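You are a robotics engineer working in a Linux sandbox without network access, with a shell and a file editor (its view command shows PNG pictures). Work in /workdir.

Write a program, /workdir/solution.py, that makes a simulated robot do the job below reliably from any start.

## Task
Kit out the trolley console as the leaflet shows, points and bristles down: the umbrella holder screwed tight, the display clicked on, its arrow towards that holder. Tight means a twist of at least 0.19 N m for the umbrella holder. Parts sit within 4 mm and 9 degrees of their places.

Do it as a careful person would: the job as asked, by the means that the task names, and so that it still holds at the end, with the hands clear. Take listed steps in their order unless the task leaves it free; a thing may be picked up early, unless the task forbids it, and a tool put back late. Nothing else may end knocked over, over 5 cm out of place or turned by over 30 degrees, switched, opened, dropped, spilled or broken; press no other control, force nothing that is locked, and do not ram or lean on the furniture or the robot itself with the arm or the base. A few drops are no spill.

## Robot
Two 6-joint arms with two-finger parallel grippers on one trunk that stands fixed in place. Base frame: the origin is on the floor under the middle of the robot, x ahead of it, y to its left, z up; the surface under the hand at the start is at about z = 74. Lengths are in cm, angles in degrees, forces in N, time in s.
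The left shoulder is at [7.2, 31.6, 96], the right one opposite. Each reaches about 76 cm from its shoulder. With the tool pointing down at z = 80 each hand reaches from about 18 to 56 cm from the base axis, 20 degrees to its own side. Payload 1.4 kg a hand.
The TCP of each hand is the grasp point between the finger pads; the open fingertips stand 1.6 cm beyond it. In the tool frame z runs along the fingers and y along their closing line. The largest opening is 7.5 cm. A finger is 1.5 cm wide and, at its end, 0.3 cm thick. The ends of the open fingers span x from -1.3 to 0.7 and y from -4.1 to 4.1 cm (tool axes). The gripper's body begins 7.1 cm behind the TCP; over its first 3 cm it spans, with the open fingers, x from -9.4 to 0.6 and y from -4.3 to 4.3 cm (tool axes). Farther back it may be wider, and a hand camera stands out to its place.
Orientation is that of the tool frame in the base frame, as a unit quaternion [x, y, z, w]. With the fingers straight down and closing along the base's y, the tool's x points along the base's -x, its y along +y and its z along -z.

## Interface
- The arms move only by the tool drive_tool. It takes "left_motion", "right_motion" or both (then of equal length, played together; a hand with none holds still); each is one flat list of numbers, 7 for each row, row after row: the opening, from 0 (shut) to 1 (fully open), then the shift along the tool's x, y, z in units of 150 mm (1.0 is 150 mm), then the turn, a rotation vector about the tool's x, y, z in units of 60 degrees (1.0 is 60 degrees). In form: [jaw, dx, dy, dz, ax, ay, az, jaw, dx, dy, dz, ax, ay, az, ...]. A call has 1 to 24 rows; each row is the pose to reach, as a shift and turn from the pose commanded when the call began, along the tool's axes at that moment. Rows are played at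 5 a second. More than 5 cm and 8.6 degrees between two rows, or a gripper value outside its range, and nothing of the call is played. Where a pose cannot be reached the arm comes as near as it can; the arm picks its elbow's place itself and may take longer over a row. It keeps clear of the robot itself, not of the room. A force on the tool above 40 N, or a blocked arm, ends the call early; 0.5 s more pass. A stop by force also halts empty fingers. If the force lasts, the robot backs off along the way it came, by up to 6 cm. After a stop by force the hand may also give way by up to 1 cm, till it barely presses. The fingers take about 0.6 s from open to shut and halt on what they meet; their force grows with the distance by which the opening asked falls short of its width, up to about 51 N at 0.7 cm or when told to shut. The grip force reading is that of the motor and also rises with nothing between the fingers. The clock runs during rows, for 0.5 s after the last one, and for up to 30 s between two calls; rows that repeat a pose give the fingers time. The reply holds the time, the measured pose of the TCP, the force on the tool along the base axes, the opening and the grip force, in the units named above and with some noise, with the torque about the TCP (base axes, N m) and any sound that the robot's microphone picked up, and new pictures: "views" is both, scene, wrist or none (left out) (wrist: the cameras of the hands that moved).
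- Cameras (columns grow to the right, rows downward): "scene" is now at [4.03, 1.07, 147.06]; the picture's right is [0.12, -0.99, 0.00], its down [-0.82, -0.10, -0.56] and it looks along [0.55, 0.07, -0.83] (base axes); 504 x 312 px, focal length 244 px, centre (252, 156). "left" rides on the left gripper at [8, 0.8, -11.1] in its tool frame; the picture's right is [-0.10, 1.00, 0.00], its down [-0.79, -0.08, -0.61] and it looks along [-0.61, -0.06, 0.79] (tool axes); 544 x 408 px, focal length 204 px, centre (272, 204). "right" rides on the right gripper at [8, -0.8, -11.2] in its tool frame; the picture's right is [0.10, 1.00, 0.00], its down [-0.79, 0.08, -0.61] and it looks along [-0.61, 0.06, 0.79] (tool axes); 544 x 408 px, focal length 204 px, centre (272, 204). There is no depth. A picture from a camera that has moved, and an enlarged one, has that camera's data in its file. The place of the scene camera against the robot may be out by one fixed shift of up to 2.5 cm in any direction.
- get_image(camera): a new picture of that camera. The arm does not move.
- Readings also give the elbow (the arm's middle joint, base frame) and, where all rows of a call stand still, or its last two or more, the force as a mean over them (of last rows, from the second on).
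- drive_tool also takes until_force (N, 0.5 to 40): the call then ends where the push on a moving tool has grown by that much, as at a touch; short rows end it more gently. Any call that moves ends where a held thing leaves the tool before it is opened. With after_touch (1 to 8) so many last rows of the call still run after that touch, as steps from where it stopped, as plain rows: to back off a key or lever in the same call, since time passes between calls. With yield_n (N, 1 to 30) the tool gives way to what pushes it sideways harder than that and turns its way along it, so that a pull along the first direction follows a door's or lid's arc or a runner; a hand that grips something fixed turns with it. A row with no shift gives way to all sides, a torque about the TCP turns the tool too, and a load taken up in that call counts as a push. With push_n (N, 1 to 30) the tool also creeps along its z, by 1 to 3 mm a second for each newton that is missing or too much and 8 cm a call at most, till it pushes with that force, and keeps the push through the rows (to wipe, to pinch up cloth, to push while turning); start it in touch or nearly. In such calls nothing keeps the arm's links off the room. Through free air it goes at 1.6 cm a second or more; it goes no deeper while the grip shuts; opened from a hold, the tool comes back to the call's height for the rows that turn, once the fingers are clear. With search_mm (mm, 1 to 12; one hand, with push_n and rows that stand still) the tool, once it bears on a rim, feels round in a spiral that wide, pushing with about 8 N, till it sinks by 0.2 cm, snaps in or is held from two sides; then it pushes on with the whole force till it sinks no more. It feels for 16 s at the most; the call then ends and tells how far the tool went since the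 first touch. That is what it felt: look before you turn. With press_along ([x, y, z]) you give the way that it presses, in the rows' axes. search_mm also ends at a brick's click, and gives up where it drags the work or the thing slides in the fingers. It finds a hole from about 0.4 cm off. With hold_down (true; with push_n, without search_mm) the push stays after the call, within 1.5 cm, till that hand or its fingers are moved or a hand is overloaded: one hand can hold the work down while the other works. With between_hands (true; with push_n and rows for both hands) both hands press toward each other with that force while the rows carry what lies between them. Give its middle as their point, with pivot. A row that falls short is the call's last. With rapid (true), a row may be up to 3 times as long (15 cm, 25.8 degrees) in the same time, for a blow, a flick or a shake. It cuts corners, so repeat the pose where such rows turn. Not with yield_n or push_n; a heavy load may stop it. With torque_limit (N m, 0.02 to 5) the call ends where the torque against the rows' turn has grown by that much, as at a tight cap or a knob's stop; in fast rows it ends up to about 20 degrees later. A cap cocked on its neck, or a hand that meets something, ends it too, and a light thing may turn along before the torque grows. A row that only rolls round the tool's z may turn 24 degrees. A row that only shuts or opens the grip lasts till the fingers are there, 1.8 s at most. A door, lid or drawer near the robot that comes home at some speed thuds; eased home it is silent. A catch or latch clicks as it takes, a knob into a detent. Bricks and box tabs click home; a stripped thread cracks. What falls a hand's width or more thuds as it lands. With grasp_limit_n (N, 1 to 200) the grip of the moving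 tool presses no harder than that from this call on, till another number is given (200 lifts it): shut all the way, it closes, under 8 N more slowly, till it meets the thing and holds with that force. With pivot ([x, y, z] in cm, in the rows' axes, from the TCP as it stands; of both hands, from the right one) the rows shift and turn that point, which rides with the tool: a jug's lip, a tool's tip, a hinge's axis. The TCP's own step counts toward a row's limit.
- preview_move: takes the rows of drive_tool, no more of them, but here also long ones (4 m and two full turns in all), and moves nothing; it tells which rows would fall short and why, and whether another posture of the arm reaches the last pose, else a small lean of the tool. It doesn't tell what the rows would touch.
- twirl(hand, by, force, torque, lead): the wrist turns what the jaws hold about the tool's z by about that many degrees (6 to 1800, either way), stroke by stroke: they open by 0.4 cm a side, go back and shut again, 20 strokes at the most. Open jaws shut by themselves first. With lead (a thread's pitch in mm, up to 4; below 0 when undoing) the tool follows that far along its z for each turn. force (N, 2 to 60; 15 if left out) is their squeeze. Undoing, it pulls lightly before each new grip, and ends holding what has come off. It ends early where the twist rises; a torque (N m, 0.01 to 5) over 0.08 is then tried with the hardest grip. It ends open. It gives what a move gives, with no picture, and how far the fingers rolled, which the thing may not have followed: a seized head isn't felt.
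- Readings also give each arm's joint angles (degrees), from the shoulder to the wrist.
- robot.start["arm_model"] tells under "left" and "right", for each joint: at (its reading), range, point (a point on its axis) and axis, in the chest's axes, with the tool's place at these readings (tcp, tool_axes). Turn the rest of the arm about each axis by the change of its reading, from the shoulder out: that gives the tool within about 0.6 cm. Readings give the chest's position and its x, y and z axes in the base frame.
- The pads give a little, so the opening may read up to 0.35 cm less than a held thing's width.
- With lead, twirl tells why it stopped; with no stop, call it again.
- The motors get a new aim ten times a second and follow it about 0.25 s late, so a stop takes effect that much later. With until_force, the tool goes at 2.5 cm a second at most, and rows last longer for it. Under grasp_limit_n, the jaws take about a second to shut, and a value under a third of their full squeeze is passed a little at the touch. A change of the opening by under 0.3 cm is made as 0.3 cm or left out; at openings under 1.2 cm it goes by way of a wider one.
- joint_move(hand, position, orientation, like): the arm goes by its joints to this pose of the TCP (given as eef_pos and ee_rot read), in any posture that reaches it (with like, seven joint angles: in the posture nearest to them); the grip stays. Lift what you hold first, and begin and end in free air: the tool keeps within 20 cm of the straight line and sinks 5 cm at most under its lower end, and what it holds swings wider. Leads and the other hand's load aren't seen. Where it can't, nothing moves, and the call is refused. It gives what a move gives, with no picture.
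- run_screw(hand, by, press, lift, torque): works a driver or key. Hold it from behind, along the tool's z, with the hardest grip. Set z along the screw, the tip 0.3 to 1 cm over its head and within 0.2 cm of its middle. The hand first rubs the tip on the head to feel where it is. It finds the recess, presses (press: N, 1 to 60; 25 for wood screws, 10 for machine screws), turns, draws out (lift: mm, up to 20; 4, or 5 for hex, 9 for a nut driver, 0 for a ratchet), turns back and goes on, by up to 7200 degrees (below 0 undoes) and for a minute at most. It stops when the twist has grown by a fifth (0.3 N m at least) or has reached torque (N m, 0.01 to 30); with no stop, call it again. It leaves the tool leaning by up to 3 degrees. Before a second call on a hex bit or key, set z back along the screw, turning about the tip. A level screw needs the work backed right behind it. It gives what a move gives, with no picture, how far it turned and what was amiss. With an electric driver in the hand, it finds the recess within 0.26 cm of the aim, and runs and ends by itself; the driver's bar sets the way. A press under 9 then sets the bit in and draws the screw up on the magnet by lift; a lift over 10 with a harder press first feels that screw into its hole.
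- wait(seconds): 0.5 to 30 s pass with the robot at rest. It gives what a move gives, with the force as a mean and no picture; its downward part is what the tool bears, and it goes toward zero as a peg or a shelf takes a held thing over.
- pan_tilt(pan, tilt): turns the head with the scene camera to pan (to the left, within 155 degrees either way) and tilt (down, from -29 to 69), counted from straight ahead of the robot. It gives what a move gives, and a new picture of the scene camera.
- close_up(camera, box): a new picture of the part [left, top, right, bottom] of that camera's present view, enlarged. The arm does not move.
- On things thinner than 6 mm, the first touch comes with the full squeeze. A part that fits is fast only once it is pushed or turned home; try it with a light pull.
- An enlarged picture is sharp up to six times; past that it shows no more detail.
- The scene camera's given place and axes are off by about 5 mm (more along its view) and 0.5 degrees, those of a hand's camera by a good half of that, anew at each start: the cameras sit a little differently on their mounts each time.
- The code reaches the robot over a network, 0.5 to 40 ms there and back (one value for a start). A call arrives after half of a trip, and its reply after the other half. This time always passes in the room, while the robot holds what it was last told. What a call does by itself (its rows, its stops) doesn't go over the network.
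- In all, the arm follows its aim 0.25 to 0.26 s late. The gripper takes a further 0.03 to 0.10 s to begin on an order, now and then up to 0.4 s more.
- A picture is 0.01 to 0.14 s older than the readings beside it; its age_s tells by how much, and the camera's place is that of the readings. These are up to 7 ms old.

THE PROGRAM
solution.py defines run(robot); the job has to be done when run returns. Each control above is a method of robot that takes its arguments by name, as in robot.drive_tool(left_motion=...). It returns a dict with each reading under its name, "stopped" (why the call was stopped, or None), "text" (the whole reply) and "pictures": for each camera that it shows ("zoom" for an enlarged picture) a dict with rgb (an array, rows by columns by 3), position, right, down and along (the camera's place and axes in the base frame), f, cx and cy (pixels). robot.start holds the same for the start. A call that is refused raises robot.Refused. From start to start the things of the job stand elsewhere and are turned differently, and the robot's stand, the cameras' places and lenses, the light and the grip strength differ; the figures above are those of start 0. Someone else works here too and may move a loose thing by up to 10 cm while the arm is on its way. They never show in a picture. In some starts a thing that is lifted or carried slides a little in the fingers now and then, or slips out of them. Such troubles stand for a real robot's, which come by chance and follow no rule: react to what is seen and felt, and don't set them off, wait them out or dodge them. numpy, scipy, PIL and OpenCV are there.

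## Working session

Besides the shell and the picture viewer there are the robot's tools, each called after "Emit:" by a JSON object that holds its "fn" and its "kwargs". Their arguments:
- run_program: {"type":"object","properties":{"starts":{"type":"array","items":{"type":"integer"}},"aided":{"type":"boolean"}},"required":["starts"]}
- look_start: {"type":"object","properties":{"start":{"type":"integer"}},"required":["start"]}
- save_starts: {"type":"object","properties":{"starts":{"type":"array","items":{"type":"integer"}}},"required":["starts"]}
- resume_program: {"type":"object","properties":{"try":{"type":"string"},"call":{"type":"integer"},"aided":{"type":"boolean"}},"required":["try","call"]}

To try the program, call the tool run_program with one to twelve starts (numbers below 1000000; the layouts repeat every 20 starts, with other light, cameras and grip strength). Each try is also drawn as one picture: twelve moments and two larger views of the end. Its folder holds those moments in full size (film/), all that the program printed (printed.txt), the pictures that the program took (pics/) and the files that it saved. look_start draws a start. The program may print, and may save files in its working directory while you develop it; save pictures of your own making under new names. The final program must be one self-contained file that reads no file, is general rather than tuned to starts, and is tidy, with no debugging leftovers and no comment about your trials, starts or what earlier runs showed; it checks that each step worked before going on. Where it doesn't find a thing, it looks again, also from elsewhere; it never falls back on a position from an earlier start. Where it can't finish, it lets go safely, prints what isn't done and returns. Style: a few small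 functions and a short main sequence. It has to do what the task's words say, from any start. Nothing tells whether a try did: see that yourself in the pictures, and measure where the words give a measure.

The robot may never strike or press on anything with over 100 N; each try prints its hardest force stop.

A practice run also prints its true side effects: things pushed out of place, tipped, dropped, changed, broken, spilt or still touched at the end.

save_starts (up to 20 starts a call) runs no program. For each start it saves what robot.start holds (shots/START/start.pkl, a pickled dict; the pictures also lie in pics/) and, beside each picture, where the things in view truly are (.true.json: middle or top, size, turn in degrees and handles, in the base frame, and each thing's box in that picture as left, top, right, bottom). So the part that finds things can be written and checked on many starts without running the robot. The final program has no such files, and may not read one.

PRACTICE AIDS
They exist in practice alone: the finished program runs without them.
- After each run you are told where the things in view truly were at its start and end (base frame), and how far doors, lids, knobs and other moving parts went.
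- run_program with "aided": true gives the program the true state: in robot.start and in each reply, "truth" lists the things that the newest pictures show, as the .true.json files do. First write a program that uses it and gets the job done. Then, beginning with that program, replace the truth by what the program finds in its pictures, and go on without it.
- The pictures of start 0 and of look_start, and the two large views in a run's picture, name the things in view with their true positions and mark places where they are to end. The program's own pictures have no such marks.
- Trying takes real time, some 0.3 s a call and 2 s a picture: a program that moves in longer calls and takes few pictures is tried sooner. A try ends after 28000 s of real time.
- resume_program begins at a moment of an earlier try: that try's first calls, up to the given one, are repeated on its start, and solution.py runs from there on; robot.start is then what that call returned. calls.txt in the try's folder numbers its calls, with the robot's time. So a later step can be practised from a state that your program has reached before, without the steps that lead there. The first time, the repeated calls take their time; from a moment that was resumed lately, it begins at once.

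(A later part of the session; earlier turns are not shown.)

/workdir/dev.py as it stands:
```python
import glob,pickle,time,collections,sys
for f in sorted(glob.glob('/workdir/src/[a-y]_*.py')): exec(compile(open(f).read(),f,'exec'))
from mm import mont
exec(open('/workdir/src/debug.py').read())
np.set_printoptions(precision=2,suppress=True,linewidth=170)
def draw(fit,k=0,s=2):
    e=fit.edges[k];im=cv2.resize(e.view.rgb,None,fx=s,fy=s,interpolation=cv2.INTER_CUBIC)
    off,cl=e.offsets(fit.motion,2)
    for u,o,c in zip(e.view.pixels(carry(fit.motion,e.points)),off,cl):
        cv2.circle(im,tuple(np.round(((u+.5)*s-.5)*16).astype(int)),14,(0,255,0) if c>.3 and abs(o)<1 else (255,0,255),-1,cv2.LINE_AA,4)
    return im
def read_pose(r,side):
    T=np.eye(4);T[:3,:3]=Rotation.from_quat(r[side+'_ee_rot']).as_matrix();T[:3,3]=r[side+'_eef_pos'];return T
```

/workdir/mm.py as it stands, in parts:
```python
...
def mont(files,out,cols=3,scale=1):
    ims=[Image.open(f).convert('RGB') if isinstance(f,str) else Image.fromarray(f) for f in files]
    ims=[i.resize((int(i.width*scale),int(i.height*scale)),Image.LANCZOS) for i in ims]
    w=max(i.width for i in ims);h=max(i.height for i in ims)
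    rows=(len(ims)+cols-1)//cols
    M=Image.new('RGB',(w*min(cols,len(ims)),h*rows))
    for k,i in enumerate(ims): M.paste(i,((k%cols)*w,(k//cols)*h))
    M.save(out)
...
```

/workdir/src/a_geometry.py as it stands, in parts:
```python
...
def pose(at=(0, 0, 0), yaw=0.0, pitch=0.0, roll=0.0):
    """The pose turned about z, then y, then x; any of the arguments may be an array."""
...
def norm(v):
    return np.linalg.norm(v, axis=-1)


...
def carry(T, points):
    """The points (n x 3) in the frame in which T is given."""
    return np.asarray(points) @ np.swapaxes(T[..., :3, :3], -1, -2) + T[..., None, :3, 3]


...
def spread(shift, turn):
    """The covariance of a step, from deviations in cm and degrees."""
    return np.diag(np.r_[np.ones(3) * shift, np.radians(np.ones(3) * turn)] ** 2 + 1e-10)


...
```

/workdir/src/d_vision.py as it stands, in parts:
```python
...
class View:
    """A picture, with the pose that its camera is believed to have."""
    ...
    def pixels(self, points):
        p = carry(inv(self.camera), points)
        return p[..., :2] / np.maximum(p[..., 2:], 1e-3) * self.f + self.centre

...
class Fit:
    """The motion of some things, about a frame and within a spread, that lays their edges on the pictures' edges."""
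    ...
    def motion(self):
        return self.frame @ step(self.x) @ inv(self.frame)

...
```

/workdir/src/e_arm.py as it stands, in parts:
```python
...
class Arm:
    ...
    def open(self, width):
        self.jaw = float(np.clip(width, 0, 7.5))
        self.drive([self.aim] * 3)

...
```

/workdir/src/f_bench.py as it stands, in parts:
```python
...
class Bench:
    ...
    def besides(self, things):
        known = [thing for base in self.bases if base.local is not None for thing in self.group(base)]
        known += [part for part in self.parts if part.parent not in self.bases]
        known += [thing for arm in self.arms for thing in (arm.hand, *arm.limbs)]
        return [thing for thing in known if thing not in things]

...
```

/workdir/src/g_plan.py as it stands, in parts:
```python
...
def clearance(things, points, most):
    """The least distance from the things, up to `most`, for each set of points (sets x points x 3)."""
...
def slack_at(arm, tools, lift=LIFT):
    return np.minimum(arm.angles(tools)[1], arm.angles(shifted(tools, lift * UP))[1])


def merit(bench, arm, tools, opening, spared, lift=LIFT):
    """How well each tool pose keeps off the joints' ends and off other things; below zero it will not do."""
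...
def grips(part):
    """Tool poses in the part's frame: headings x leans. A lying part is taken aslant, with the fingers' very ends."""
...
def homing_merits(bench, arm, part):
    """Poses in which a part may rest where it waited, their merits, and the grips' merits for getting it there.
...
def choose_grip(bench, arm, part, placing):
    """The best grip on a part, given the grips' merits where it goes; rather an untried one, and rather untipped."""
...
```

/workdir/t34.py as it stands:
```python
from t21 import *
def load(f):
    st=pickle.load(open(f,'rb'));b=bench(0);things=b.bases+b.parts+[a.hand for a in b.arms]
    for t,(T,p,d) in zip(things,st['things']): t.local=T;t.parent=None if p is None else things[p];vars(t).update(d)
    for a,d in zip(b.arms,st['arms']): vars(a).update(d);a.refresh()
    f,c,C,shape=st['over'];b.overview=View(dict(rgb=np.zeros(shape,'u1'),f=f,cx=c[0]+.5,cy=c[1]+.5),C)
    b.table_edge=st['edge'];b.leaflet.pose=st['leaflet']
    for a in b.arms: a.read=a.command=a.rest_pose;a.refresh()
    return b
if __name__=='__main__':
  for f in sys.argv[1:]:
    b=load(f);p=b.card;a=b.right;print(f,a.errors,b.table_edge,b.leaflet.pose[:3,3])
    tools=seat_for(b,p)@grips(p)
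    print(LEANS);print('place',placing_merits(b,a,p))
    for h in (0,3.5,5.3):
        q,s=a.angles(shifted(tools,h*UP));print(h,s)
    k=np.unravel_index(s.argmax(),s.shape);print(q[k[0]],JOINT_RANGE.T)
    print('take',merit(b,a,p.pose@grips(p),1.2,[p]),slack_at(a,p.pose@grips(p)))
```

```bash
cd /workdir && cat src/h_steps.py
```

```text
# ---------------------------------------------------------------- getting ready

def rest(bench, arm):
    """Take an arm out of the way; one that holds a part keeps it over where it took it."""
    goal = arm.raised(arm.held.taken_from @ inv(arm.held.local), LIFT) if arm.held else arm.rest_pose
    if gap_between(arm.aim, goal)[0] > 2:
        travel(bench, arm, goal)


def calibrate(bench, arm):
    """Learn where the hand's camera sits, from the fingers in its picture, and how the arm's readings err."""
    inward = -1 if arm is bench.left else 1
    views = []
    for y, heading, lean in ((0, -20, 15), (15, 60, 25)):
        swing(arm, tool_pose(SHOULDER[arm.side] + [34, y * inward, 1], heading * inward, lean))
        views.append(bench.look(arm))
    for view in views:
        view.camera = arm.pose @ arm.mount
    fit = Fit(views, [arm.hand], [], view.camera, spread([0.3, 0.3, 0.55], 0.3))
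    keep("fingers", fit)  #D
    arm.mount = inv(fit.motion @ arm.pose) @ view.camera
    arm.doubt[6:9, 6:9] += 0.3 * np.eye(3)
    bench.look(arm)
    rest(bench, arm)


def refind(bench, base):
    """Look where a base stands now."""
    seen = bench.follow(base, bench.from_above(base.pose[:3, 3] + 3 * UP), 1.5, 5)
    say("  refind", base.name, seen, base.pose[:2, 3], yaw_of(base.pose))  #D
    if seen < 0.44:
        bench.search(base, bench.from_above())


def locate(bench, arm, thing):
    """See from near by just how a thing stands; a second camera and a wider search settle a doubt."""
    things = bench.group(thing)
    fit = Fit([bench.look(arm)], things, bench.besides(things), thing.pose, thing.play)
    if thing in bench.parts and (fit.seen < 0.6 or thing.parent is None):
        views = two_views(bench, arm, thing, bench.ground(thing))
        wider = Fit(views, things, bench.besides(things), thing.pose, 3 * thing.play)
        say("  wider", fit.seen, wider.seen)  #D
        fit = wider if wider.seen > fit.seen - 0.1 else fit
    keep("waiting " + thing.name, fit)  #D
    if fit.seen < 0.35:
        raise Missing(thing)
    thing.pose = fit.motion @ thing.pose


def reach(bench, arm, thing, grip, opening, over):
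    """Bring the open fingers down round a thing, looking on the way."""
    arm.jaw = min(opening, 7.5)
    travel(bench, arm, arm.raised(thing.pose @ grip, over))
    locate(bench, arm, thing)
    for height in (over - 1, 0):
        goal = arm.raised(thing.pose @ grip, height)
        for _ in range(5):
            touched = arm.move(goal, speed=4) or arm.force[2] > 10
            if touched:
                arm.move(shifted(arm.pose, GIVE * arm.force))
            if not height or gap_between(arm.pose, goal)[0] > 0.22:
                bench.look(arm, bench.ground(thing))
            say(" reach", height, step_between(goal, arm.pose) * [1, 1, 1, 57, 57, 57], arm.force)  #D
            if gap_between(arm.pose, goal)[0] < 0.22 or touched:
                break
        if gap_between(arm.pose, goal)[0] > 0.6:
            raise Trouble(f"the fingers do not get round the {thing.name}")


def drag(bench, arm, base, path, opening):
    """Grip a base and slide it through poses; the soft arm is told to make up for its lag, and not to bear down."""
    grip = inv(base.pose) @ arm.pose
    arm.open(0)
    for goal in [*path[1:], path[-1]]:
        arm.nudge(shifted(goal @ grip, 0.04 * arm.force[2] * UP), speed=5)
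        base.pose = upright(arm.pose @ inv(grip), TABLE)
        say(" drag", step_between(goal, arm.pose @ inv(grip)) * [1, 1, 1, 57, 57, 57], gap_between(arm.pose, arm.aim), arm.force, arm.moment, arm.opening, arm.reply["stopped"])  #D
        if gap_between(arm.pose, arm.aim)[0] > 7:
            break
    arm.move(base.pose @ grip)
    arm.open(opening)
    arm.move(shifted(arm.aim, 3 * UP))
    rest(bench, arm)
    for moved in bench.bases:
        refind(bench, moved)


def bring_console_near(bench):
    for _ in range(6):
        plan = next_drag(bench)
        if plan is None:
            return
        arm, grip, width, path = plan
        say("pinch", arm.side, width, grip[:2, 3], len(path), path[-1, :2, 3], yaw_of(path[-1]))  #D
        reach(bench, arm, bench.console, grip, width + 1.8, 4)
        drag(bench, arm, bench.console, path, width + 1.5)


def tow(bench, handle, path):
    """Slide a block by a part that sticks in it; tells whether the path led anywhere."""
    if gap_between(path[0], path[-1])[0] < 1:
        return False
    arm = bench.arm_for(handle)
    rest(bench, bench.other(arm))
    reach(bench, arm, handle, towing_grip(bench, arm, handle, path), 3.0, handle.length - 3.6)
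    drag(bench, arm, handle.block, path, 3.5)
    return True


def bring_chips_near(bench):
    """Fingers cannot lean out to a chip that faces the robot, so a far block is eased a few cm nearer."""
    rest(bench, bench.right)
    if min(reach_margin(bench, bench.left, chip) for chip in bench.chips) < -18:
        tow(bench, bench.pen, towing_path(bench, bench.pen, bench.chips, 4))


def tow_back(bench):
    while bench.towed:
        handle, path = bench.towed[-1]
        tow(bench, handle, np.array([handle.block.pose, *path[-2::-1]]))
        bench.towed.pop()


# ---------------------------------------------------------------- taking and placing

def pick(bench, arm, part):
    """Grasp a part so that it can be placed; one that is out of reach has its block towed first."""
    handle = bench.cleaner if part.block is bench.gear_block else bench.pen
    towable = part is not handle and part.parent is handle.parent is part.block and len(bench.towed) < 3
    if towable and reach_margin(bench, arm, part) < 2:
        path = towing_path(bench, handle, [part, bench.finder] if part is bench.card else [part])
        if tow(bench, handle, path):
            bench.towed.append((handle, path))
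    grasp(bench, arm, part, choose_grip(bench, arm, part, placing_merits(bench, arm, part)))


def grasp(bench, arm, part, grip):
    """Shut the fingers on a part; if they are tipped, it will line up with them as it is lifted."""
    part.tried.append(grip)
    spare = 2.2 if part is bench.card else 1.0  # the card leans in its slot, and is seen edge on
    reach(bench, arm, part, grip, part.width + spare, part.length - part.height + 2.5)
    arm.open(0)
    say("gripped", arm.opening, arm.reply[arm.side + "_grasp_force"])  #D
    measure(bench, arm, part, bench.ground(part))
    part.attach(arm.hand)
    arm.held, part.taken_from = part, part.pose
    part.local = PAD @ step(np.r_[0, 0, 0, np.cross([0, grip[2, 1], 0], grip[2, :3])]) @ inv(PAD) @ part.local


def two_views(bench, arm, part, ground):
    """Near pictures of a part by the hand's camera and the scene camera, both set right by what stands round it."""
    close = bench.look(arm, ground, bench.from_hand(arm, carry(part.pose, [2 * UP])[0], 9))
    above = bench.from_above(part.middle, 10)
    above.camera = inv(Fit([above], ground, bench.besides(ground), part.pose, spread(0.2, 0.3)).motion) @ above.camera
    return [close, above]


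def measure(bench, arm, part, ground):
    """See where the hand is and how the part sits in it: as before, or slid in the fingers."""
    if not arm.holds(part):
        raise Missing(part)
    views, best = two_views(bench, arm, part, ground), None
    pads = arm.pose @ PAD
    for doubt in spread(0.12, 1.5), spread([0.2, 0.15, 0.5], [2, 8, 1.5]), spread([0.6, 0.15, 1], [2, 20, 1.5]):
        if best is None or best.seen < (0.8 if arm.held else 0.5):
            fit = Fit(views, [part], bench.besides([part]), upright(pads, pads[2, 3]), doubt)
            if best and fit.seen > best.seen + 0.05: say("   SLID", best.seen, fit.seen, fit.x * [1, 1, 1, 57, 57, 57])  #D
            best = fit if best is None or fit.seen > best.seen + 0.05 else best
    keep(part.name, best, part, bench.besides([part]))  #D
    if best.seen < 0.3:
        raise Trouble(f"the {part.name} is not seen in the fingers")
    part.pose = best.motion @ part.pose


def hover(bench, arm, part, rim):
    """Bring a part over its place; gives the pose in which to let it go."""
    seats = seat_for(bench, part) @ pose(yaw=part.spins)
    tools = seats @ inv(part.local)
    value = placing_merit(bench, arm, part, tools)
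    if value.max() < -2:
        raise Trouble(f"the place of the {part.name} is out of reach")
    seat = seats[(value - 0.1 * abs(value) * times_tried(part, tools)).argmax()]
    part.tried.append(seat @ inv(part.local))
    say("hover", value.max(), arm.angles(seat @ inv(part.local))[0])  #D
    travel(bench, arm, arm.raised(upright(seat, rim + 1.2) @ inv(part.local), 1.3))
    bench.look(arm, bench.group(bench.console))
    arm.move(upright(seat, rim + 1.2) @ inv(part.local))
    measure(bench, arm, part, bench.group(bench.console))
    return seat


def sink(arm, part, seat, rim):
    """Lower a held part in short steps, pushing as hard as a tight fit needs; tells whether it got past the rim."""
    height = foot = (arm.aim @ part.local)[2, 3]
    push = 0.0
    for _ in range(40):
        freely = foot < rim - 0.5 and push < 3
        height -= np.clip(foot - seat[2, 3] - 0.1, 0.3, 0.7) if freely else 0.3
        aim = arm.braced(upright(seat, height) @ inv(part.local), (push > 3) * min(push + 2, 18))
        arm.move(aim, speed=2 if freely else 0.8)
        push = arm.force[2]
        foot, aside = part.pose[2, 3] + GIVE * push, norm((part.pose - seat)[:2, 3])
        say(" step", step_between(upright(seat, rim), part.pose) * [1, 1, 1, 57, 57, 57], gap_between(arm.pose, arm.aim)[1], arm.force)  #D
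        clicked = part.clips and "snap" in str(arm.reply.get("heard"))
        part.fast |= clicked
        blocked = push > (4.5 if foot > rim - 0.2 or aside > 1.2 else 32) or arm.stopped
        if clicked or blocked or foot < seat[2, 3] + (0.22 if (freely or push < 3) and not part.clips else -0.4):
            break
    if push > 3:
        arm.move(upright(seat, foot) @ inv(part.local))
    return part.fast if part.clips else foot < rim - 0.4


def insert(bench, part):
    """Take a part and put it into its place; where it bears on the rim, lift it and aim anew."""
    arm, rim = bench.arm_for(part), TABLE + part.rim
    rest(bench, bench.other(arm))
    if arm.held is None:
        half_way_in = part.parent is bench.console
        pick(bench, arm, part)
        if half_way_in and sink(arm, part, seat_for(bench, part), rim):
            return release(bench, arm, part)
        arm.move(arm.raised(arm.aim, LIFT), speed=4)
        say("lifted", arm.opening, arm.force, arm.pose[:3, 3] - arm.aim[:3, 3])  #D
    refind(bench, bench.console)
    seat, lag = hover(bench, arm, part, rim), np.zeros(3)
    for peck in range(14):
        spiral = 0.055 * np.sqrt(max(peck - 1, 0)) * np.array([np.cos(2.4 * peck), np.sin(2.4 * peck), 0])
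        aim = shifted(seat, spiral - lag)
        arm.move(upright(aim, rim + 0.3) @ inv(part.local), speed=3)
        measure(bench, arm, part, bench.group(bench.console))
        arm.move(upright(aim, rim + 0.25) @ inv(part.local), speed=1)
        say(" peck", peck, step_between(seat, aim)[:2])  #D
        if sink(arm, part, aim, rim):
            return release(bench, arm, part)
        lag += (np.clip((part.pose - aim)[:3, 3], -0.15, 0.15) * FLAT - lag) / (peck + 1)
    raise Trouble(f"the {part.name} does not go in")


def release(bench, arm, part):
    """Let a part go and see how it stands; till then it counts as missing."""
    arm.open(part.width + 0.9)
    arm.held, part.parent, part.local, part.missing = None, bench.console, part.place, True
    clear = part.length - part.height + 2.2
    arm.move(shifted(arm.aim, min(clear, LIFT) * UP), speed=5)
    if clear > LIFT:
        arm.move(arm.raised(arm.aim, clear - LIFT))
    if bench.gauge(part, two_views(bench, arm, part, bench.ground(part))) < 0.35:
        raise Missing(part)
    part.missing = False


def wind_up(arm, part):
    """Turn the gripped holder on by single degrees; tells whether it stands a firm twist."""
    for _ in range(12):
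        arm.drive([part.pose @ pose(yaw=-1.2) @ inv(part.pose) @ arm.aim])
        say("  wind", yaw_of(arm.aim), yaw_of(arm.pose), arm.moment)  #D
        if arm.moment[2] > TIGHT:
            return True
    return False


def screw(bench):
    """Turn the holder down its stud, stroke by stroke, while the other hand holds the console."""
    arm, helper, part = bench.right, bench.left, bench.holder
    pinch, width = steadying_pinch(bench, helper)
    reach(bench, helper, bench.console, pinch, width + 1.8, 4)
    helper.open(0)
    stroke = longest_stroke(bench, arm, part)
    reach(bench, arm, part, stroke[0], part.width + 1.2, 4)
    way = part.pose @ stroke
    for _ in range(600 // len(way)):
        arm.open(0)
        part.fast = bool(arm.drive(shifted(way, -0.2 * UP), torque_limit=0.3)) and wind_up(arm, part)
        say(" turn", arm.stopped, step_between(arm.aim, arm.pose) * [1, 1, 1, 57, 57, 57], arm.force, arm.moment)  #D
        if part.fast:
            break
        arm.open(part.width + 1.2)
        arm.drive(way[abs(wrap(yaw_of(way) - yaw_of(arm.aim))).argmin()::-1])
    arm.move(arm.pose)
    helper.open(width + 1.5)
    helper.move(shifted(helper.aim, 3 * UP))
    rest(bench, helper)
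    release(bench, arm, part)


# ---------------------------------------------------------------- after a mishap

def stand_back(bench):
    """Free the fingers, take the hands out of the way and look where the console and the blocks are."""
    for arm in bench.arms:
        if gap_between(arm.pose, arm.rest_pose)[0] > 3:
            arm.move(arm.pose)
            arm.open(0 if arm.held else arm.opening + 1.0)
            if arm.held and not arm.holds(arm.held):
                arm.lose()
            arm.move(arm.raised(arm.aim, 2))
    for arm in bench.arms:
        rest(bench, arm)
    for base in bench.bases:
        refind(bench, base)


def let_go(bench):
    """Set down what a hand still holds where it was taken."""
    for arm in bench.arms:
        if arm.held:
            rest(bench, arm)
            bench.look(arm)
            arm.move(arm.held.taken_from @ inv(arm.held.local), speed=2, until_force=12)
            say(" set down", step_between(arm.held.taken_from, arm.held.pose) * [1, 1, 1, 57, 57, 57], arm.force)  #D
            arm.lose()
            arm.open(arm.opening + 1.0)
            arm.move(arm.raised(arm.aim, 2.5), speed=4)
    stand_back(bench)


def find_again(bench, part):
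    """Find a lost part; if the scene camera does not see it, a hand's camera looks behind and beside the console."""
    if not bench.seek(part):
        arm, x = bench.arm_for(part), bench.console.pose[0, 3] + 7
        outward = 1 if arm is bench.left else -1
        travel(bench, arm, arm.raised(tool_pose([x, 22 * outward, TABLE + 15], -80 * outward, 15), 10))
        bench.look(arm)
        if not bench.spot(part, [x, 15 * outward, TABLE], arm):
            raise Missing(part)
    part.missing = False


def stand_up(bench, part):
    """Set a dropped part down where it waited: upright, or else so that the next grip can right it."""
    arm = bench.arm_for(part)
    rest(bench, bench.other(arm))
    homes, value, by_grip = homing_merits(bench, arm, part)
    grip = choose_grip(bench, arm, part, by_grip)
    home = homes[np.where(settable(bench, arm, part, homes, grip), value, -1).argmax()]
    say("home", home[2, :3], yaw_of(inv(part.block.pose) @ home), np.where(settable(bench, arm, part, homes, grip), value, -1).max())  #D
    grasp(bench, arm, part, grip)
    part.taken_from = home
    arm.move(arm.raised(arm.aim, LIFT), speed=4)
    rest(bench, arm)
    measure(bench, arm, part, bench.group(part.block))
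    let_go(bench)
    part.missing = bench.confirm(part, part.play) < 0.5
```

```bash
cd /workdir && ls runs/049_start128 | head -50; cat src/debug.py; cat cp_.py mm.py; python3 cp_.py runs/049_start128 748 749 750 751
```

```text
calls.txt
cp343.pkl
cp538.pkl
cp566.pkl
cp722.pkl
cp750.pkl
cp863.pkl
f0119_0.jpg
f0120_0.jpg
f0121_0.jpg
f0122_0.jpg
f0123_0.jpg
f0124_0.jpg
f0124_1.jpg
f0125_0.jpg
f0126_0.jpg
f0127_0.jpg
f0128_0.jpg
f0129_0.jpg
f0130_0.jpg
f0131_0.jpg
f0132_0.jpg
f0133_0.jpg
f0134_0.jpg
f0135_0.jpg
f0136_0.jpg
f0137_0.jpg
f0138_0.jpg
f0139_0.jpg
f0140_0.jpg
f0141_0.jpg
f0142_0.jpg
f0143_0.jpg
f0144_0.jpg
f0145_0.jpg
f0146_0.jpg
f0147_0.jpg
f0148_0.jpg
f0149_0.jpg
f0150_0.jpg
f0151_0.jpg
f0152_0.jpg
f0153_0.jpg
f0154_0.jpg
f0155_0.jpg
f0156_0.jpg
f0157_0.jpg
f0158_0.jpg
f0159_0.jpg
f0160_0.jpg

import pickle, time, traceback
np.set_printoptions(precision=2,suppress=True,linewidth=200)
def say(*a): print(*[f'{x:.2f}' if isinstance(x,(float,np.floating)) else np.array(x) if isinstance(x,tuple) else x for x in a])
KEPT=[];COUNT=[0]
def overlay(fit,k):
    e=fit.edges[k];im=cv2.resize(e.view.rgb,None,fx=2,fy=2,interpolation=cv2.INTER_CUBIC)
    off,cl=e.offsets(fit.motion,2)
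    for u,o,c in zip(e.view.pixels(carry(fit.motion,e.points)),off,cl):
        cv2.circle(im,tuple(np.round(((np.clip(u,-99,9999)+.5)*2-.5)*16).astype(int).tolist()),18,(0,255,0) if c>.3 and abs(o)<1 else (255,0,255),-1,cv2.LINE_AA,4)
    return im
def keep(name,fit,part=None,others=None):
    COUNT[0]+=1
    say(f'  [{COUNT[0]}]',name,fit.seen,fit.count,fit.x*[1,1,1,57,57,57])
    for k in range(len(fit.edges)): cv2.imwrite(f'f{COUNT[0]:04d}_{k}.jpg',overlay(fit,k)[...,::-1],[cv2.IMWRITE_JPEG_QUALITY,75])
    if part is not None:
        KEPT.append(dict(n=COUNT[0],name=name,pose=fit.motion@part.pose,frame=fit.frame,others=[(t.name,t.pose,len(t.solids) and float(t.solids[3 if t.name=='hand' else 0].points[:,1].min()),float(t.solids[0].points[:,2].max())) for t in others],
            views=[(cv2.imencode('.jpg',e.view.rgb,[cv2.IMWRITE_JPEG_QUALITY,97,cv2.IMWRITE_JPEG_SAMPLING_FACTOR,cv2.IMWRITE_JPEG_SAMPLING_FACTOR_444])[1],e.view.f,e.view.centre,e.view.camera) for e in fit.edges]))
class Counted:
    def __init__(s,robot): s.r=robot;s.n=0;s.start=robot.start;s.Refused=robot.Refused;s.pics=0
    def __getattr__(s,name):
        def call(**k):
            s.n+=1;r=getattr(s.r,name)(**k);s.pics+=len(r.get('pictures') or ())
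            t=[l for l in r['text'].split('\n') if l.strip() and 'joints allow' not in l and not l.startswith(('stops so','left_','right_','chest','head','clock'))]
            if t and name not in ('get_image','close_up','pan_tilt'): say('   TEXT',s.n,' | '.join(t)[:400])
            return r
        return call
ARM='jaw errors doubt command seen_at given_mount mount read opening'.split()
def checkpoint(b,label):
    things=b.bases+b.parts+[a.hand for a in b.arms]
    st=dict(arms=[{k:getattr(a,k) for k in ARM} for a in b.arms],things=[(t.local,t.parent and things.index(t.parent),{k:v for k,v in vars(t).items() if k in ('fast','missing')}) for t in things],
       over=(b.overview.f,b.overview.centre,b.overview.camera,b.overview.rgb.shape),edge=b.table_edge,leaflet=b.leaflet.pose,towed=[(b.parts.index(h),p) for h,p in b.towed],n=b.robot.n,count=COUNT[0])
    pickle.dump(st,open(f'cp{b.robot.n}.pkl','wb'));say('=====',label,'call',b.robot.n,'clock',max(a.reply['clock'] for a in b.arms))
def restored(robot,st):
    pic=dict(rgb=np.zeros((408,544,3),'u1'),f=204.,cx=272,cy=204,position=[0,0,0],right=[1,0,0],down=[0,1,0],along=[0,0,1])
    robot.n=st['n'];COUNT[0]=st['count'];robot.start=dict(robot.wait(seconds=.5),pictures=dict(left=pic,right=pic))
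    b=Bench(robot);things=b.bases+b.parts+[a.hand for a in b.arms]
    for t,(T,p,d) in zip(things,st['things']): t.local=T;t.parent=None if p is None else things[p];vars(t).update(d)
    for p,(T,_,d) in zip(b.parts,st['things'][3:]):
        if 'fast' not in d and p.parent is b.console: p.fast=True
    for a,d in zip(b.arms,st['arms']):
        vars(a).update(d);a.take(robot.start);a.held=next((p for p in b.parts if p.parent is a.hand),None)
    f,c,C,shape=st['over'];b.overview=View(dict(rgb=np.zeros(shape,'u1'),f=f,cx=c[0]+.5,cy=c[1]+.5),C);b.height_doubt=0
    b.mark_bounds();b.table_edge=st['edge'];b.leaflet.pose=st['leaflet'];b.towed=[(b.parts[t[0]],t[1]) if len(t)==2 else (b.cleaner,t) for t in st.get('towed',[])]
    return b
def guarded(fn):
    def run(robot):
        t=time.time();robot=Counted(robot)
        try: fn(robot)
        except Exception: print(traceback.format_exc())
        pickle.dump(KEPT,open('kept.pkl','wb'));say('real',time.time()-t,'cpu',time.process_time(),'pics',robot.pics);print(' '*3000)
    return run

def snapshot(b):
    r=b.robot.close_up(camera='scene',box=[90,70,414,270]);cv2.imwrite(f's{COUNT[0]:04d}.jpg',r['pictures']['zoom']['rgb'][...,::-1])
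    ours=[p.middle for p in b.parts if p.parent is None or p.parent.local is not None]+[t.pose[:3,3]+[0,0,h] for t,h in zip(b.bases,(2.4,1.2,1.2)) if t.local is not None]
    for t in r.get('truth') or ():
        if 'centre' in t and ours and max(t['size'])<30 and 'leaf' not in t['name'] and norm(np.array(ours)-t['centre']).min()>1.8: say('   TRUTH',t['name'],t['centre'],t['yaw'],t['tilt'])
def verdict(b):
    r=b.robot.get_image(camera='scene');T=r.get('truth')
    b.from_above(b.console.pose[:3,3]+4*UP,13)
    if not T: return
    c=next(t for t in T if t['name']=='trolley console');C=pose([*c['centre'][:2],74],yaw_of(b.console.pose)+wrap(c['yaw']-yaw_of(b.console.pose))*.5);o=[]
    for p in b.parts:
        w=carry(C@p.place,[p.length/2*UP])[0];t=min((t for t in T if 'centre' in t),key=lambda t:norm(w-t['centre']));d=norm(w-t['centre'])
        o.append('?' if d>2.4 else f'{10*d:.0f}' if d<.35 and (t['tilt']<8 or 'ball' in p.name or 'chip' in p.name and abs(t['tilt']-90)<8) else f'<{p.name} {d:.1f} {t["tilt"]}>')
    say('VERDICT',*o)
# picture files for call numbers
import sys,glob,os
d=sys.argv[1]
calls=[int(l.split()[0]) for l in open(d+'/calls.txt') if l.split()[3] in('close_up','get_image','pan_tilt')]
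fs=sorted([f for f in glob.glob(d+'/pics/*.png') if not os.path.basename(f).startswith('000')],key=lambda f:int(os.path.basename(f).split('_')[0]))
print(*[fs[calls.index(int(c))] for c in sys.argv[2:]])
import sys, numpy as np
from PIL import Image
def mont(files,out,cols=3,scale=1):
    ims=[Image.open(f).convert('RGB') if isinstance(f,str) else Image.fromarray(f) for f in files]
    ims=[i.resize((int(i.width*scale),int(i.height*scale)),Image.LANCZOS) for i in ims]
    w=max(i.width for i in ims);h=max(i.height for i in ims)
    rows=(len(ims)+cols-1)//cols
    M=Image.new('RGB',(w*min(cols,len(ims)),h*rows))
    for k,i in enumerate(ims): M.paste(i,((k%cols)*w,(k//cols)*h))
    M.save(out)
if __name__=='__main__':
    mont(sys.argv[4:],sys.argv[1],int(sys.argv[2]),float(sys.argv[3]))
runs/049_start128/pics/896_zoom.png runs/049_start128/pics/897_zoom.png runs/049_start128/pics/898_zoom.png runs/049_start128/pics/899_zoom.png
```

```bash
cd /workdir && ls runs/049_start128/s0*.jpg; ./lg 128 049 | grep -nE "TRUTH|=====" | tail -20; python3 mm.py /tmp/a.jpg 2 1.5 $(ls runs/049_start128/s0*.jpg | tail -2)
```

```text
runs/049_start128/s0124.jpg
runs/049_start128/s0228.jpg
runs/049_start128/s0240.jpg
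runs/049_start128/s0246.jpg
runs/049_start128/s0312.jpg
runs/049_start128/s0322.jpg
runs/049_start128/s0328.jpg
runs/049_start128/s0405.jpg
20:===== fallen call 343 clock 524.90
223:===== up call 538 clock 703.10
243:===== fallen call 566 clock 748.50
406:===== up call 722 clock 893.00
426:===== fallen call 750 clock 940.10
587:===== up call 863 clock 940.10
```

View /tmp/a.jpg

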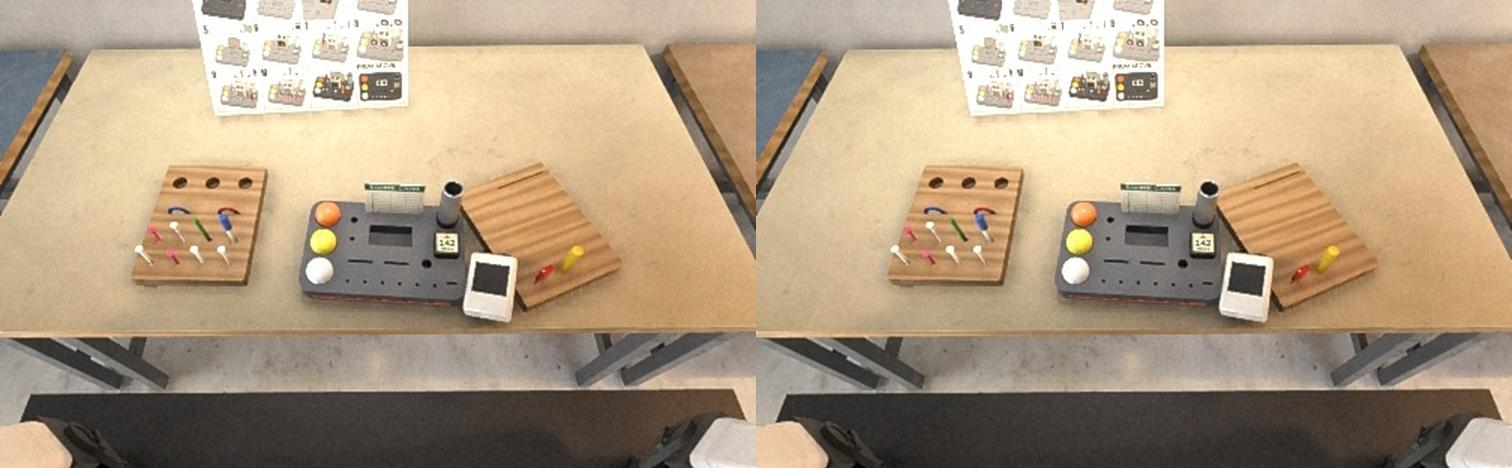

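```bash
cd /workdir && cat t46.py; cat off.py | head -60; ./lg 128 049 | sed -n 500,590p | grep -v "merit -1" | cut -c1-150 | tail -60
```

```text
# offline: can a fallen box be righted?
from t34 import *
import time
rng=np.random.default_rng(0)
for f,k in eval(sys.argv[1]):
    b=load(f);p=b.parts[k];a=b.right;print(f,p.name,b.gear_block.pose[:2,3],yaw_of(b.gear_block.pose))
    start=p.middle;p.parent=None
    for r,rest_ in enumerate(p.rests):
        if r==0: continue
        p.pose=shifted(rest_,[0,0,0])
        if k==6: p.width,p.headings=(7.2,(90,270)) if abs(p.pose[2,1])>.7 else (3.8,BY_FACES)
        t=time.time();homes,value,by=homing_merits(b,a,p);t=time.time()-t;o=[]
        while len(o)<24:
            at=start*FLAT+[rng.normal(0,6),rng.normal(3,6),0];on=clearance(b.bases,np.array([[[*at[:2],75]]]),4)[0]
            if -1.0<on<3.5 or clearance([b.console],np.array([[[*at[:2],76]]]),5)[0]<4.5: continue
            p.pose=pose(at+UP*(74+2.4*(on<0)),15*len(o))@rest_
            try:
                g=choose_grip(b,a,p,by);v=np.where(settable(b,a,p,homes,g),value,-1).max();o.append(str(int((204-v)//50)+1) if v>0 else 'x')
            except Trouble: o.append('.')
        print(r,FALLS[r-1],'%.1fs'%t,''.join(o),by.max())
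from dev import *
class Fake:
    def __init__(s,st):
        s.d={'clock':0,'stopped':None}
        for side,a in zip(('left','right'),st['arms']):
            s.d.update({side+'_force':[0,0,0],side+'_moment':[0,0,0],side+'_gripper_width':a['opening'],side+'_eef_pos':a['read'][:3,3],side+'_ee_rot':Rotation.from_matrix(a['read'][:3,:3]).as_quat()})
    def wait(s,seconds): return s.d
def bench_at(f):
    st=pickle.load(open(f,'rb'));return restored(Fake(st),st)
 [401] confirm laser finder .30 144 [.07 -.12 . .05 -.18 -.02]
 [402] confirm laser finder .17 157 [.01 .1 -. -.37 -.02 -.67]
 [403] confirm laser finder .18 166 [-.11 .06 -. -.3 .32 .04]
 [404] confirm laser finder .18 159 [. -.01 -. -.24 -.21 -.1]
 [405] confirm laser finder .25 186 [.06 -.2 . -.21 -.1 -3.81]
 sought .62 [34.76 -18.56 75.94] [.97 -.25 .] [.17 .23 .19 .19 .13 .2 .15 .37 .27 .24 .2 .12 .24 .4 .45 .13 .2 .22 .62 .19 .16 .25 .33 .23 .38 .27 .18
Trouble: the laser finder is out of reach
 refind console .68 [40.77 -1.14] -93.43
 refind gear block .71 [45.27 -27.76] -66.54
 refind tee block .78 [47.22 31.26] -90.58
Trouble: the laser finder is out of reach
 refind console .68 [40.77 -1.14] -93.43
 refind gear block .72 [45.26 -27.76] -66.55
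 refind tee block .77 [47.22 31.26] -90.58
Trouble: the laser finder is out of reach
 refind console .68 [40.77 -1.14] -93.43
 refind gear block .72 [45.26 -27.76] -66.56
 refind tee block .78 [47.22 31.26] -90.59
Trouble: the laser finder is out of reach
 refind console .68 [40.77 -1.14] -93.43
 refind gear block .72 [45.26 -27.76] -66.55
 refind tee block .78 [47.22 31.26] -90.59
Trouble: the laser finder is out of reach
 refind console .68 [40.77 -1.14] -93.44
 refind gear block .72 [45.26 -27.76] -66.54
 refind tee block .78 [47.22 31.26] -90.58
Trouble: the laser finder is out of reach
 refind console .69 [40.77 -1.14] -93.43
 refind gear block .72 [45.27 -27.76] -66.55
 refind tee block .78 [47.22 31.26] -90.59
Trouble: the laser finder is out of reach
 refind console .68 [40.77 -1.14] -93.44
 refind gear block .72 [45.26 -27.76] -66.54
 refind tee block .78 [47.22 31.26] -90.59
Trouble: the laser finder is out of reach
 refind console .68 [40.77 -1.14] -93.43
 refind gear block .71 [45.27 -27.76] -66.55
 refind tee block .78 [47.22 31.26] -90.59
RECOVERED None None [34.76 -18.56 75.94] 75.27
===== up call 863 clock 940.10
real 687.69 cpu 195.43 pics 394
 
```

```bash
cd /workdir && cat dev.py t34.py | head -60; tail -45 runs/049_start128/calls.txt | cut -c1-150 | head -30; ls runs/049_start128/pics | tail -5
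```

```text
import glob,pickle,time,collections,sys
for f in sorted(glob.glob('/workdir/src/[a-y]_*.py')): exec(compile(open(f).read(),f,'exec'))
from mm import mont
exec(open('/workdir/src/debug.py').read())
np.set_printoptions(precision=2,suppress=True,linewidth=170)
def draw(fit,k=0,s=2):
    e=fit.edges[k];im=cv2.resize(e.view.rgb,None,fx=s,fy=s,interpolation=cv2.INTER_CUBIC)
    off,cl=e.offsets(fit.motion,2)
    for u,o,c in zip(e.view.pixels(carry(fit.motion,e.points)),off,cl):
        cv2.circle(im,tuple(np.round(((u+.5)*s-.5)*16).astype(int)),14,(0,255,0) if c>.3 and abs(o)<1 else (255,0,255),-1,cv2.LINE_AA,4)
    return im
def read_pose(r,side):
    T=np.eye(4);T[:3,:3]=Rotation.from_quat(r[side+'_ee_rot']).as_matrix();T[:3,3]=r[side+'_eef_pos'];return T
from t21 import *
def load(f):
    st=pickle.load(open(f,'rb'));b=bench(0);things=b.bases+b.parts+[a.hand for a in b.arms]
    for t,(T,p,d) in zip(things,st['things']): t.local=T;t.parent=None if p is None else things[p];vars(t).update(d)
    for a,d in zip(b.arms,st['arms']): vars(a).update(d);a.refresh()
    f,c,C,shape=st['over'];b.overview=View(dict(rgb=np.zeros(shape,'u1'),f=f,cx=c[0]+.5,cy=c[1]+.5),C)
    b.table_edge=st['edge'];b.leaflet.pose=st['leaflet']
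    for a in b.arms: a.read=a.command=a.rest_pose;a.refresh()
    return b
if __name__=='__main__':
  for f in sys.argv[1:]:
    b=load(f);p=b.card;a=b.right;print(f,a.errors,b.table_edge,b.leaflet.pose[:3,3])
    tools=seat_for(b,p)@grips(p)
    print(LEANS);print('place',placing_merits(b,a,p))
    for h in (0,3.5,5.3):
        q,s=a.angles(shifted(tools,h*UP));print(h,s)
    k=np.unravel_index(s.argmax(),s.shape);print(q[k[0]],JOINT_RANGE.T)
    print('take',merit(b,a,p.pose@grips(p),1.2,[p]),slack_at(a,p.pose@grips(p)))
819 995.2 s close_up
820 995.3 s close_up
821 995.4 s close_up
822 995.5 s close_up
823 999.4 s close_up
824 999.4 s close_up
825 999.5 s close_up
826 999.6 s close_up
827 999.7 s close_up
828 999.7 s close_up
829 1000.1 s close_up
830 1000.2 s close_up
831 1000.4 s close_up
832 1000.5 s close_up
833 1000.9 s close_up
834 1000.9 s close_up
835 1001.1 s close_up
836 1001.2 s close_up
837 1001.6 s close_up
838 1001.6 s close_up
839 1001.8 s close_up
840 1001.9 s close_up
841 1002.4 s close_up
842 1002.4 s close_up
843 1002.6 s close_up
844 1002.7 s close_up
845 1008.0 s close_up
846 1008.0 s close_up
847 1008.3 s close_up
848 1008.4 s close_up
911_scene.png
912_right.json
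912_right.png
913_zoom.json
913_zoom.png
```

```bash
cd /workdir && cat > t47.py <<'E'
from t34 import *
import json,os
def pic(f):
    d=json.load(open(f.replace('.png','.json')));d['rgb']=cv2.imread(f)[...,::-1].copy();return d
if __name__=='__main__':
    b=load('runs/049_start128/cp863.pkl');p=b.finder
    fs=sorted(glob.glob('runs/049_start128/pics/*zoom.png'),key=lambda f:os.path.getmtime(f))
    print(json.load(open(fs[-1].replace('.png','.json'))))
    best=[]
    for f in fs:
        v=View(pic(f),b.overview.camera);best.append((norm(v.pixels([p.middle])[0]-v.size/2),f,v.f))
    print(sorted(best)[:8])
E
python3 t47.py; ls runs/049_start128/pics | wc -l; ls runs/049_start128/pics | sort -n | tail -3
```

```text
{'position': [4.1, -0.0, 147.07], 'right': [-0.001, -1.0, 0.0], 'down': [-0.8292, 0.0009, -0.559], 'along': [0.559, -0.0006, -0.8292], 'f': 745.6, 'cx': 541.3, 'cy': 133.1, 'age_s': 0.041}
[(np.float64(1.1248870234468167), 'runs/049_start128/pics/823_zoom.png', 1172.9), (np.float64(3.8602341880138455), 'runs/049_start128/pics/821_zoom.png', 1172.9), (np.float64(4.174496220935264), 'runs/049_start128/pics/829_zoom.png', 1172.9), (np.float64(4.553426299920254), 'runs/049_start128/pics/866_zoom.png', 1172.9), (np.float64(5.37670304402282), 'runs/049_start128/pics/860_zoom.png', 1172.9), (np.float64(5.771668074568941), 'runs/049_start128/pics/848_zoom.png', 1172.9), (np.float64(6.289363406140261), 'runs/049_start128/pics/820_zoom.png', 1172.9), (np.float64(6.55476010184931), 'runs/049_start128/pics/813_zoom.png', 1172.9)]
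790
912_right.png
913_zoom.json
913_zoom.png
```

```bash
cd /workdir && cat > t48.py <<'E'
from t47 import *
b=load('runs/049_start128/cp863.pkl');p=b.finder
v=View(pic('runs/049_start128/pics/866_zoom.png'),b.overview.camera)
P0=p.pose;ims=[]
for name,d in (('narrow',spread([.3,.3,.05],[2,2,5])),('wide',spread([.8,.8,1.5],10)),('wider',spread([1,1,2],18))):
    p.pose=P0
    for it in range(2):
        t=time.time();fit=Fit([v],[p],b.besides([p]),pose(p.middle),d);p.pose=fit.motion@p.pose
        print(name,fit.seen,p.middle,p.pose[:3,2],p.pose[:3,1],np.sqrt(np.diag(fit.doubt)),time.time()-t)
    ims.append(draw(fit))
mont(ims,'/tmp/a.jpg',2,.8)
E
python3 t48.py
```

```text
narrow 0.6213228965526478 [ 34.75 -18.57  75.94] [ 0.97 -0.26  0.01] [-0.01 -0.01  1.  ] [0.04 0.02 0.05 0.02 0.03 0.01] 0.08537745475769043
narrow 0.6138162367809553 [ 34.76 -18.57  75.94] [ 0.97 -0.26  0.01] [-0.01 -0.01  1.  ] [0.04 0.02 0.05 0.03 0.03 0.01] 0.0667562484741211
wide 0.6412954694308953 [ 34.57 -18.49  76.11] [ 0.97 -0.24  0.08] [-0.09 -0.    1.  ] [0.25 0.18 0.72 0.03 0.06 0.01] 0.07603907585144043
wide 0.6828867177605021 [ 34.43 -18.44  76.25] [ 0.96 -0.23  0.18] [-0.17  0.03  0.98] [0.24 0.15 0.71 0.03 0.05 0.01] 0.059059858322143555
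wider 0.7034332235607647 [ 34.37 -18.41  76.37] [ 0.95 -0.22  0.23] [-0.22  0.06  0.97] [0.16 0.14 0.81 0.04 0.03 0.01] 0.07659053802490234
wider 0.7403335839844148 [ 34.18 -18.3   76.81] [ 0.94 -0.21  0.25] [-0.24  0.1   0.97] [0.33 0.16 0.77 0.03 0.03 0.01] 0.06451797485351562
```

View /tmp/a.jpg

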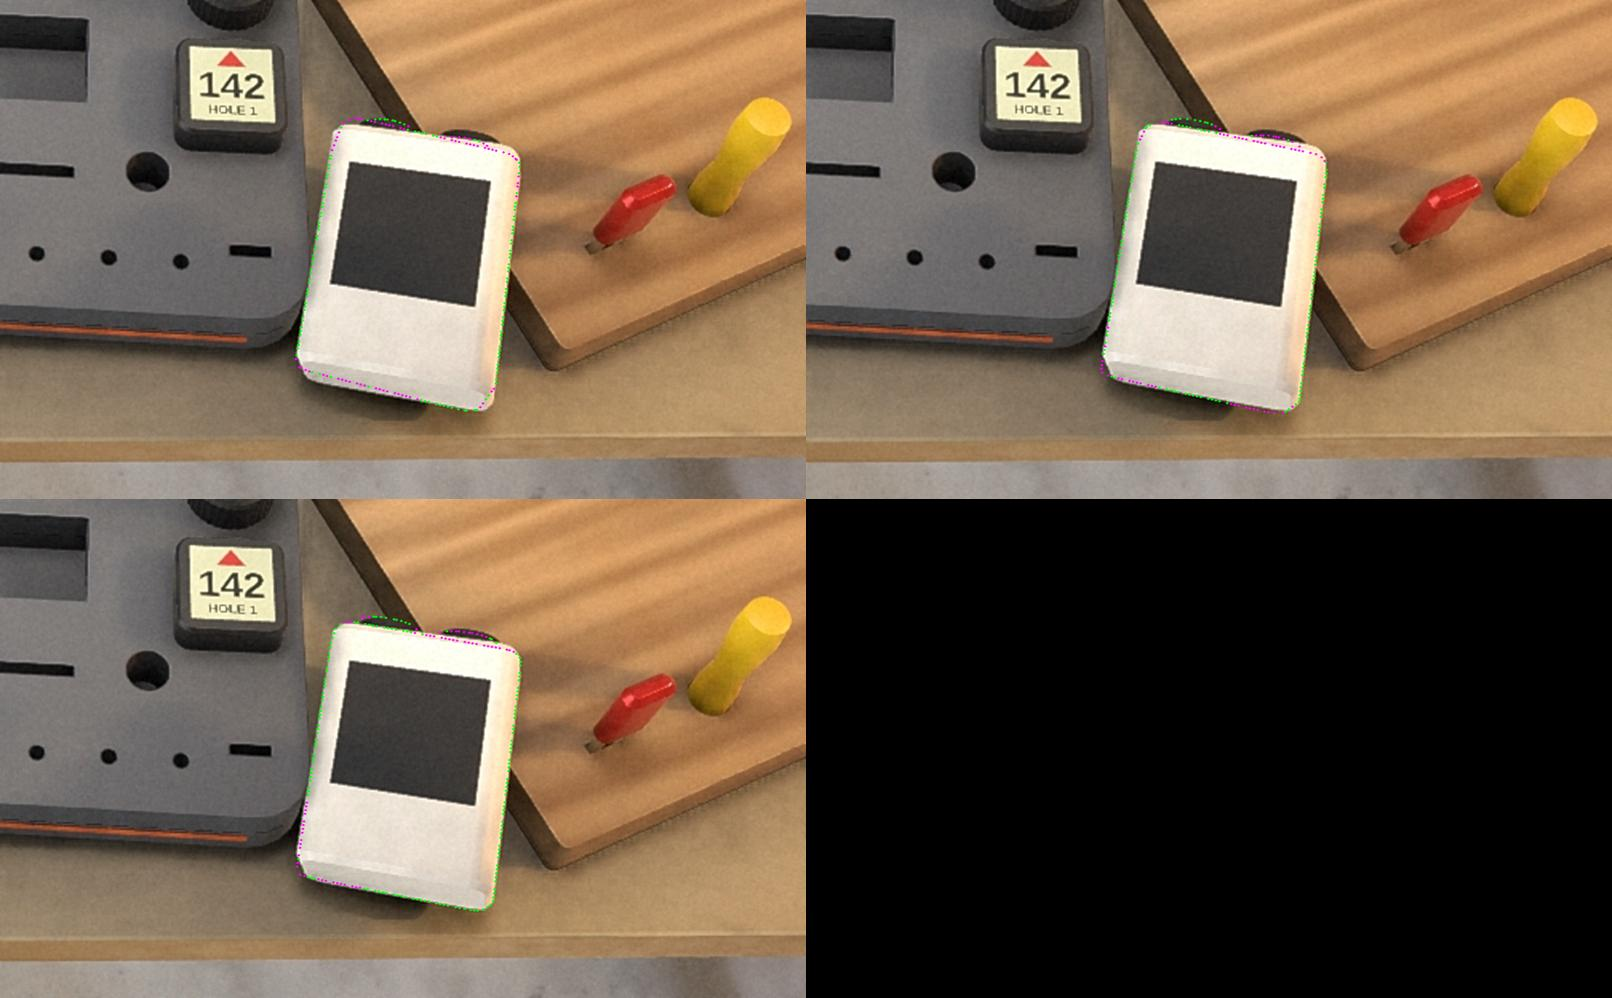

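```bash
cd /workdir && cat >> t48.py <<'E'
for it in range(5):
    fit=Fit([v],[p],b.besides([p]),pose(p.middle),spread([1,1,2],18));p.pose=fit.motion@p.pose
    print(fit.seen,p.middle,p.pose[:3,2],p.pose[:3,1],clearance(b.bases,carry(p.pose,p.points)[None],2),carry(p.pose,p.points)[:,2].min())
p.width,p.headings=7.2,(90,270)
a=b.right;homes,value,by=homing_merits(b,a,p);print(by)
print(merit(b,a,p.pose@grips(p),8.2,[p]));print(merit(b,a,p.pose@grips(p),7.5,[p]));print(slack_at(a,p.pose@grips(p)))
choose_grip(b,a,p,by)
E
python3 t48.py 2>&1 | tail -32
```

```text
narrow 0.6213228965526478 [ 34.75 -18.57  75.94] [ 0.97 -0.26  0.01] [-0.01 -0.01  1.  ] [0.04 0.02 0.05 0.02 0.03 0.01] 0.06389451026916504
narrow 0.6138162367809553 [ 34.76 -18.57  75.94] [ 0.97 -0.26  0.01] [-0.01 -0.01  1.  ] [0.04 0.02 0.05 0.03 0.03 0.01] 0.05208849906921387
wide 0.6412954694308953 [ 34.57 -18.49  76.11] [ 0.97 -0.24  0.08] [-0.09 -0.    1.  ] [0.25 0.18 0.72 0.03 0.06 0.01] 0.06628966331481934
wide 0.6828867177605021 [ 34.43 -18.44  76.25] [ 0.96 -0.23  0.18] [-0.17  0.03  0.98] [0.24 0.15 0.71 0.03 0.05 0.01] 0.06580305099487305
wider 0.7034332235607647 [ 34.37 -18.41  76.37] [ 0.95 -0.22  0.23] [-0.22  0.06  0.97] [0.16 0.14 0.81 0.04 0.03 0.01] 0.05891895294189453
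wider 0.7403335839844148 [ 34.18 -18.3   76.81] [ 0.94 -0.21  0.25] [-0.24  0.1   0.97] [0.33 0.16 0.77 0.03 0.03 0.01] 0.05881929397583008
0.7446676454185704 [ 33.97 -18.18  77.29] [ 0.94 -0.21  0.27] [-0.25  0.13  0.96] [-0.04] 73.90875150335495
0.7512255284531952 [ 33.84 -18.1   77.57] [ 0.94 -0.2   0.28] [-0.26  0.14  0.96] [0.13] 74.09940485365522
0.743588983289313 [ 33.8  -18.07  77.67] [ 0.94 -0.2   0.29] [-0.26  0.14  0.95] [0.11] 74.18771940424172
0.7480793051991088 [ 33.78 -18.07  77.71] [ 0.94 -0.2   0.29] [-0.26  0.14  0.95] [0.1] 74.22076883174698
0.747934269443673 [ 33.77 -18.06  77.73] [ 0.94 -0.2   0.29] [-0.26  0.14  0.96] [0.1] 74.24722767327542
[[200.   200.   200.   200.   150.   150.   150.   150.   150.   150.   177.5  173.75 173.75 170.   127.5  127.5  127.5  127.5  127.5  127.5 ]
 [177.5  177.5  173.75 170.   127.5  127.5  127.5  127.5  127.5  127.5  185.   185.   185.   185.   150.   150.   150.   150.   150.   150.  ]]
[[-115.15 -122.52 -135.29 -128.02 -118.92 -108.14  -95.84  -90.75  -92.25  -93.33  -27.96  -24.45  -21.08  -17.9   -14.97  -12.36  -10.17   -8.56   -7.76   -8.16]
 [  -0.62   -0.63   -0.67   -0.68   -0.68   -0.62   22.93   23.36   23.46   -0.53 -110.42 -112.05 -111.49 -122.57 -108.08  -92.32 -100.64  -84.6   -82.81  -81.32]]
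[[-115.15 -122.52 -135.29 -128.02 -118.92 -108.14  -95.84  -90.75  -92.25  -93.33  -27.96  -24.45  -21.08  -17.9   -14.97  -12.36  -10.17   -8.56   -7.76   -8.16]
 [  21.73   21.35   20.76   20.12   -0.61   21.12   24.31   24.62   24.92   25.41 -110.42 -112.05 -111.49 -122.57 -108.08  -92.32 -100.64  -84.6   -82.81  -81.32]]
[[-113.15 -120.52 -133.29 -126.02 -116.92 -106.14  -93.84  -88.75  -90.25  -91.33  -25.96  -22.45  -19.08  -15.9   -12.97  -10.36   -8.17   -6.56   -5.76   -6.16]
 [  23.61   31.9    34.78   29.57   24.9    20.86   17.52   14.95   13.2    12.3  -108.42 -110.05 -109.49 -120.57 -106.08  -90.32  -98.64  -82.6   -80.81  -79.32]]
```

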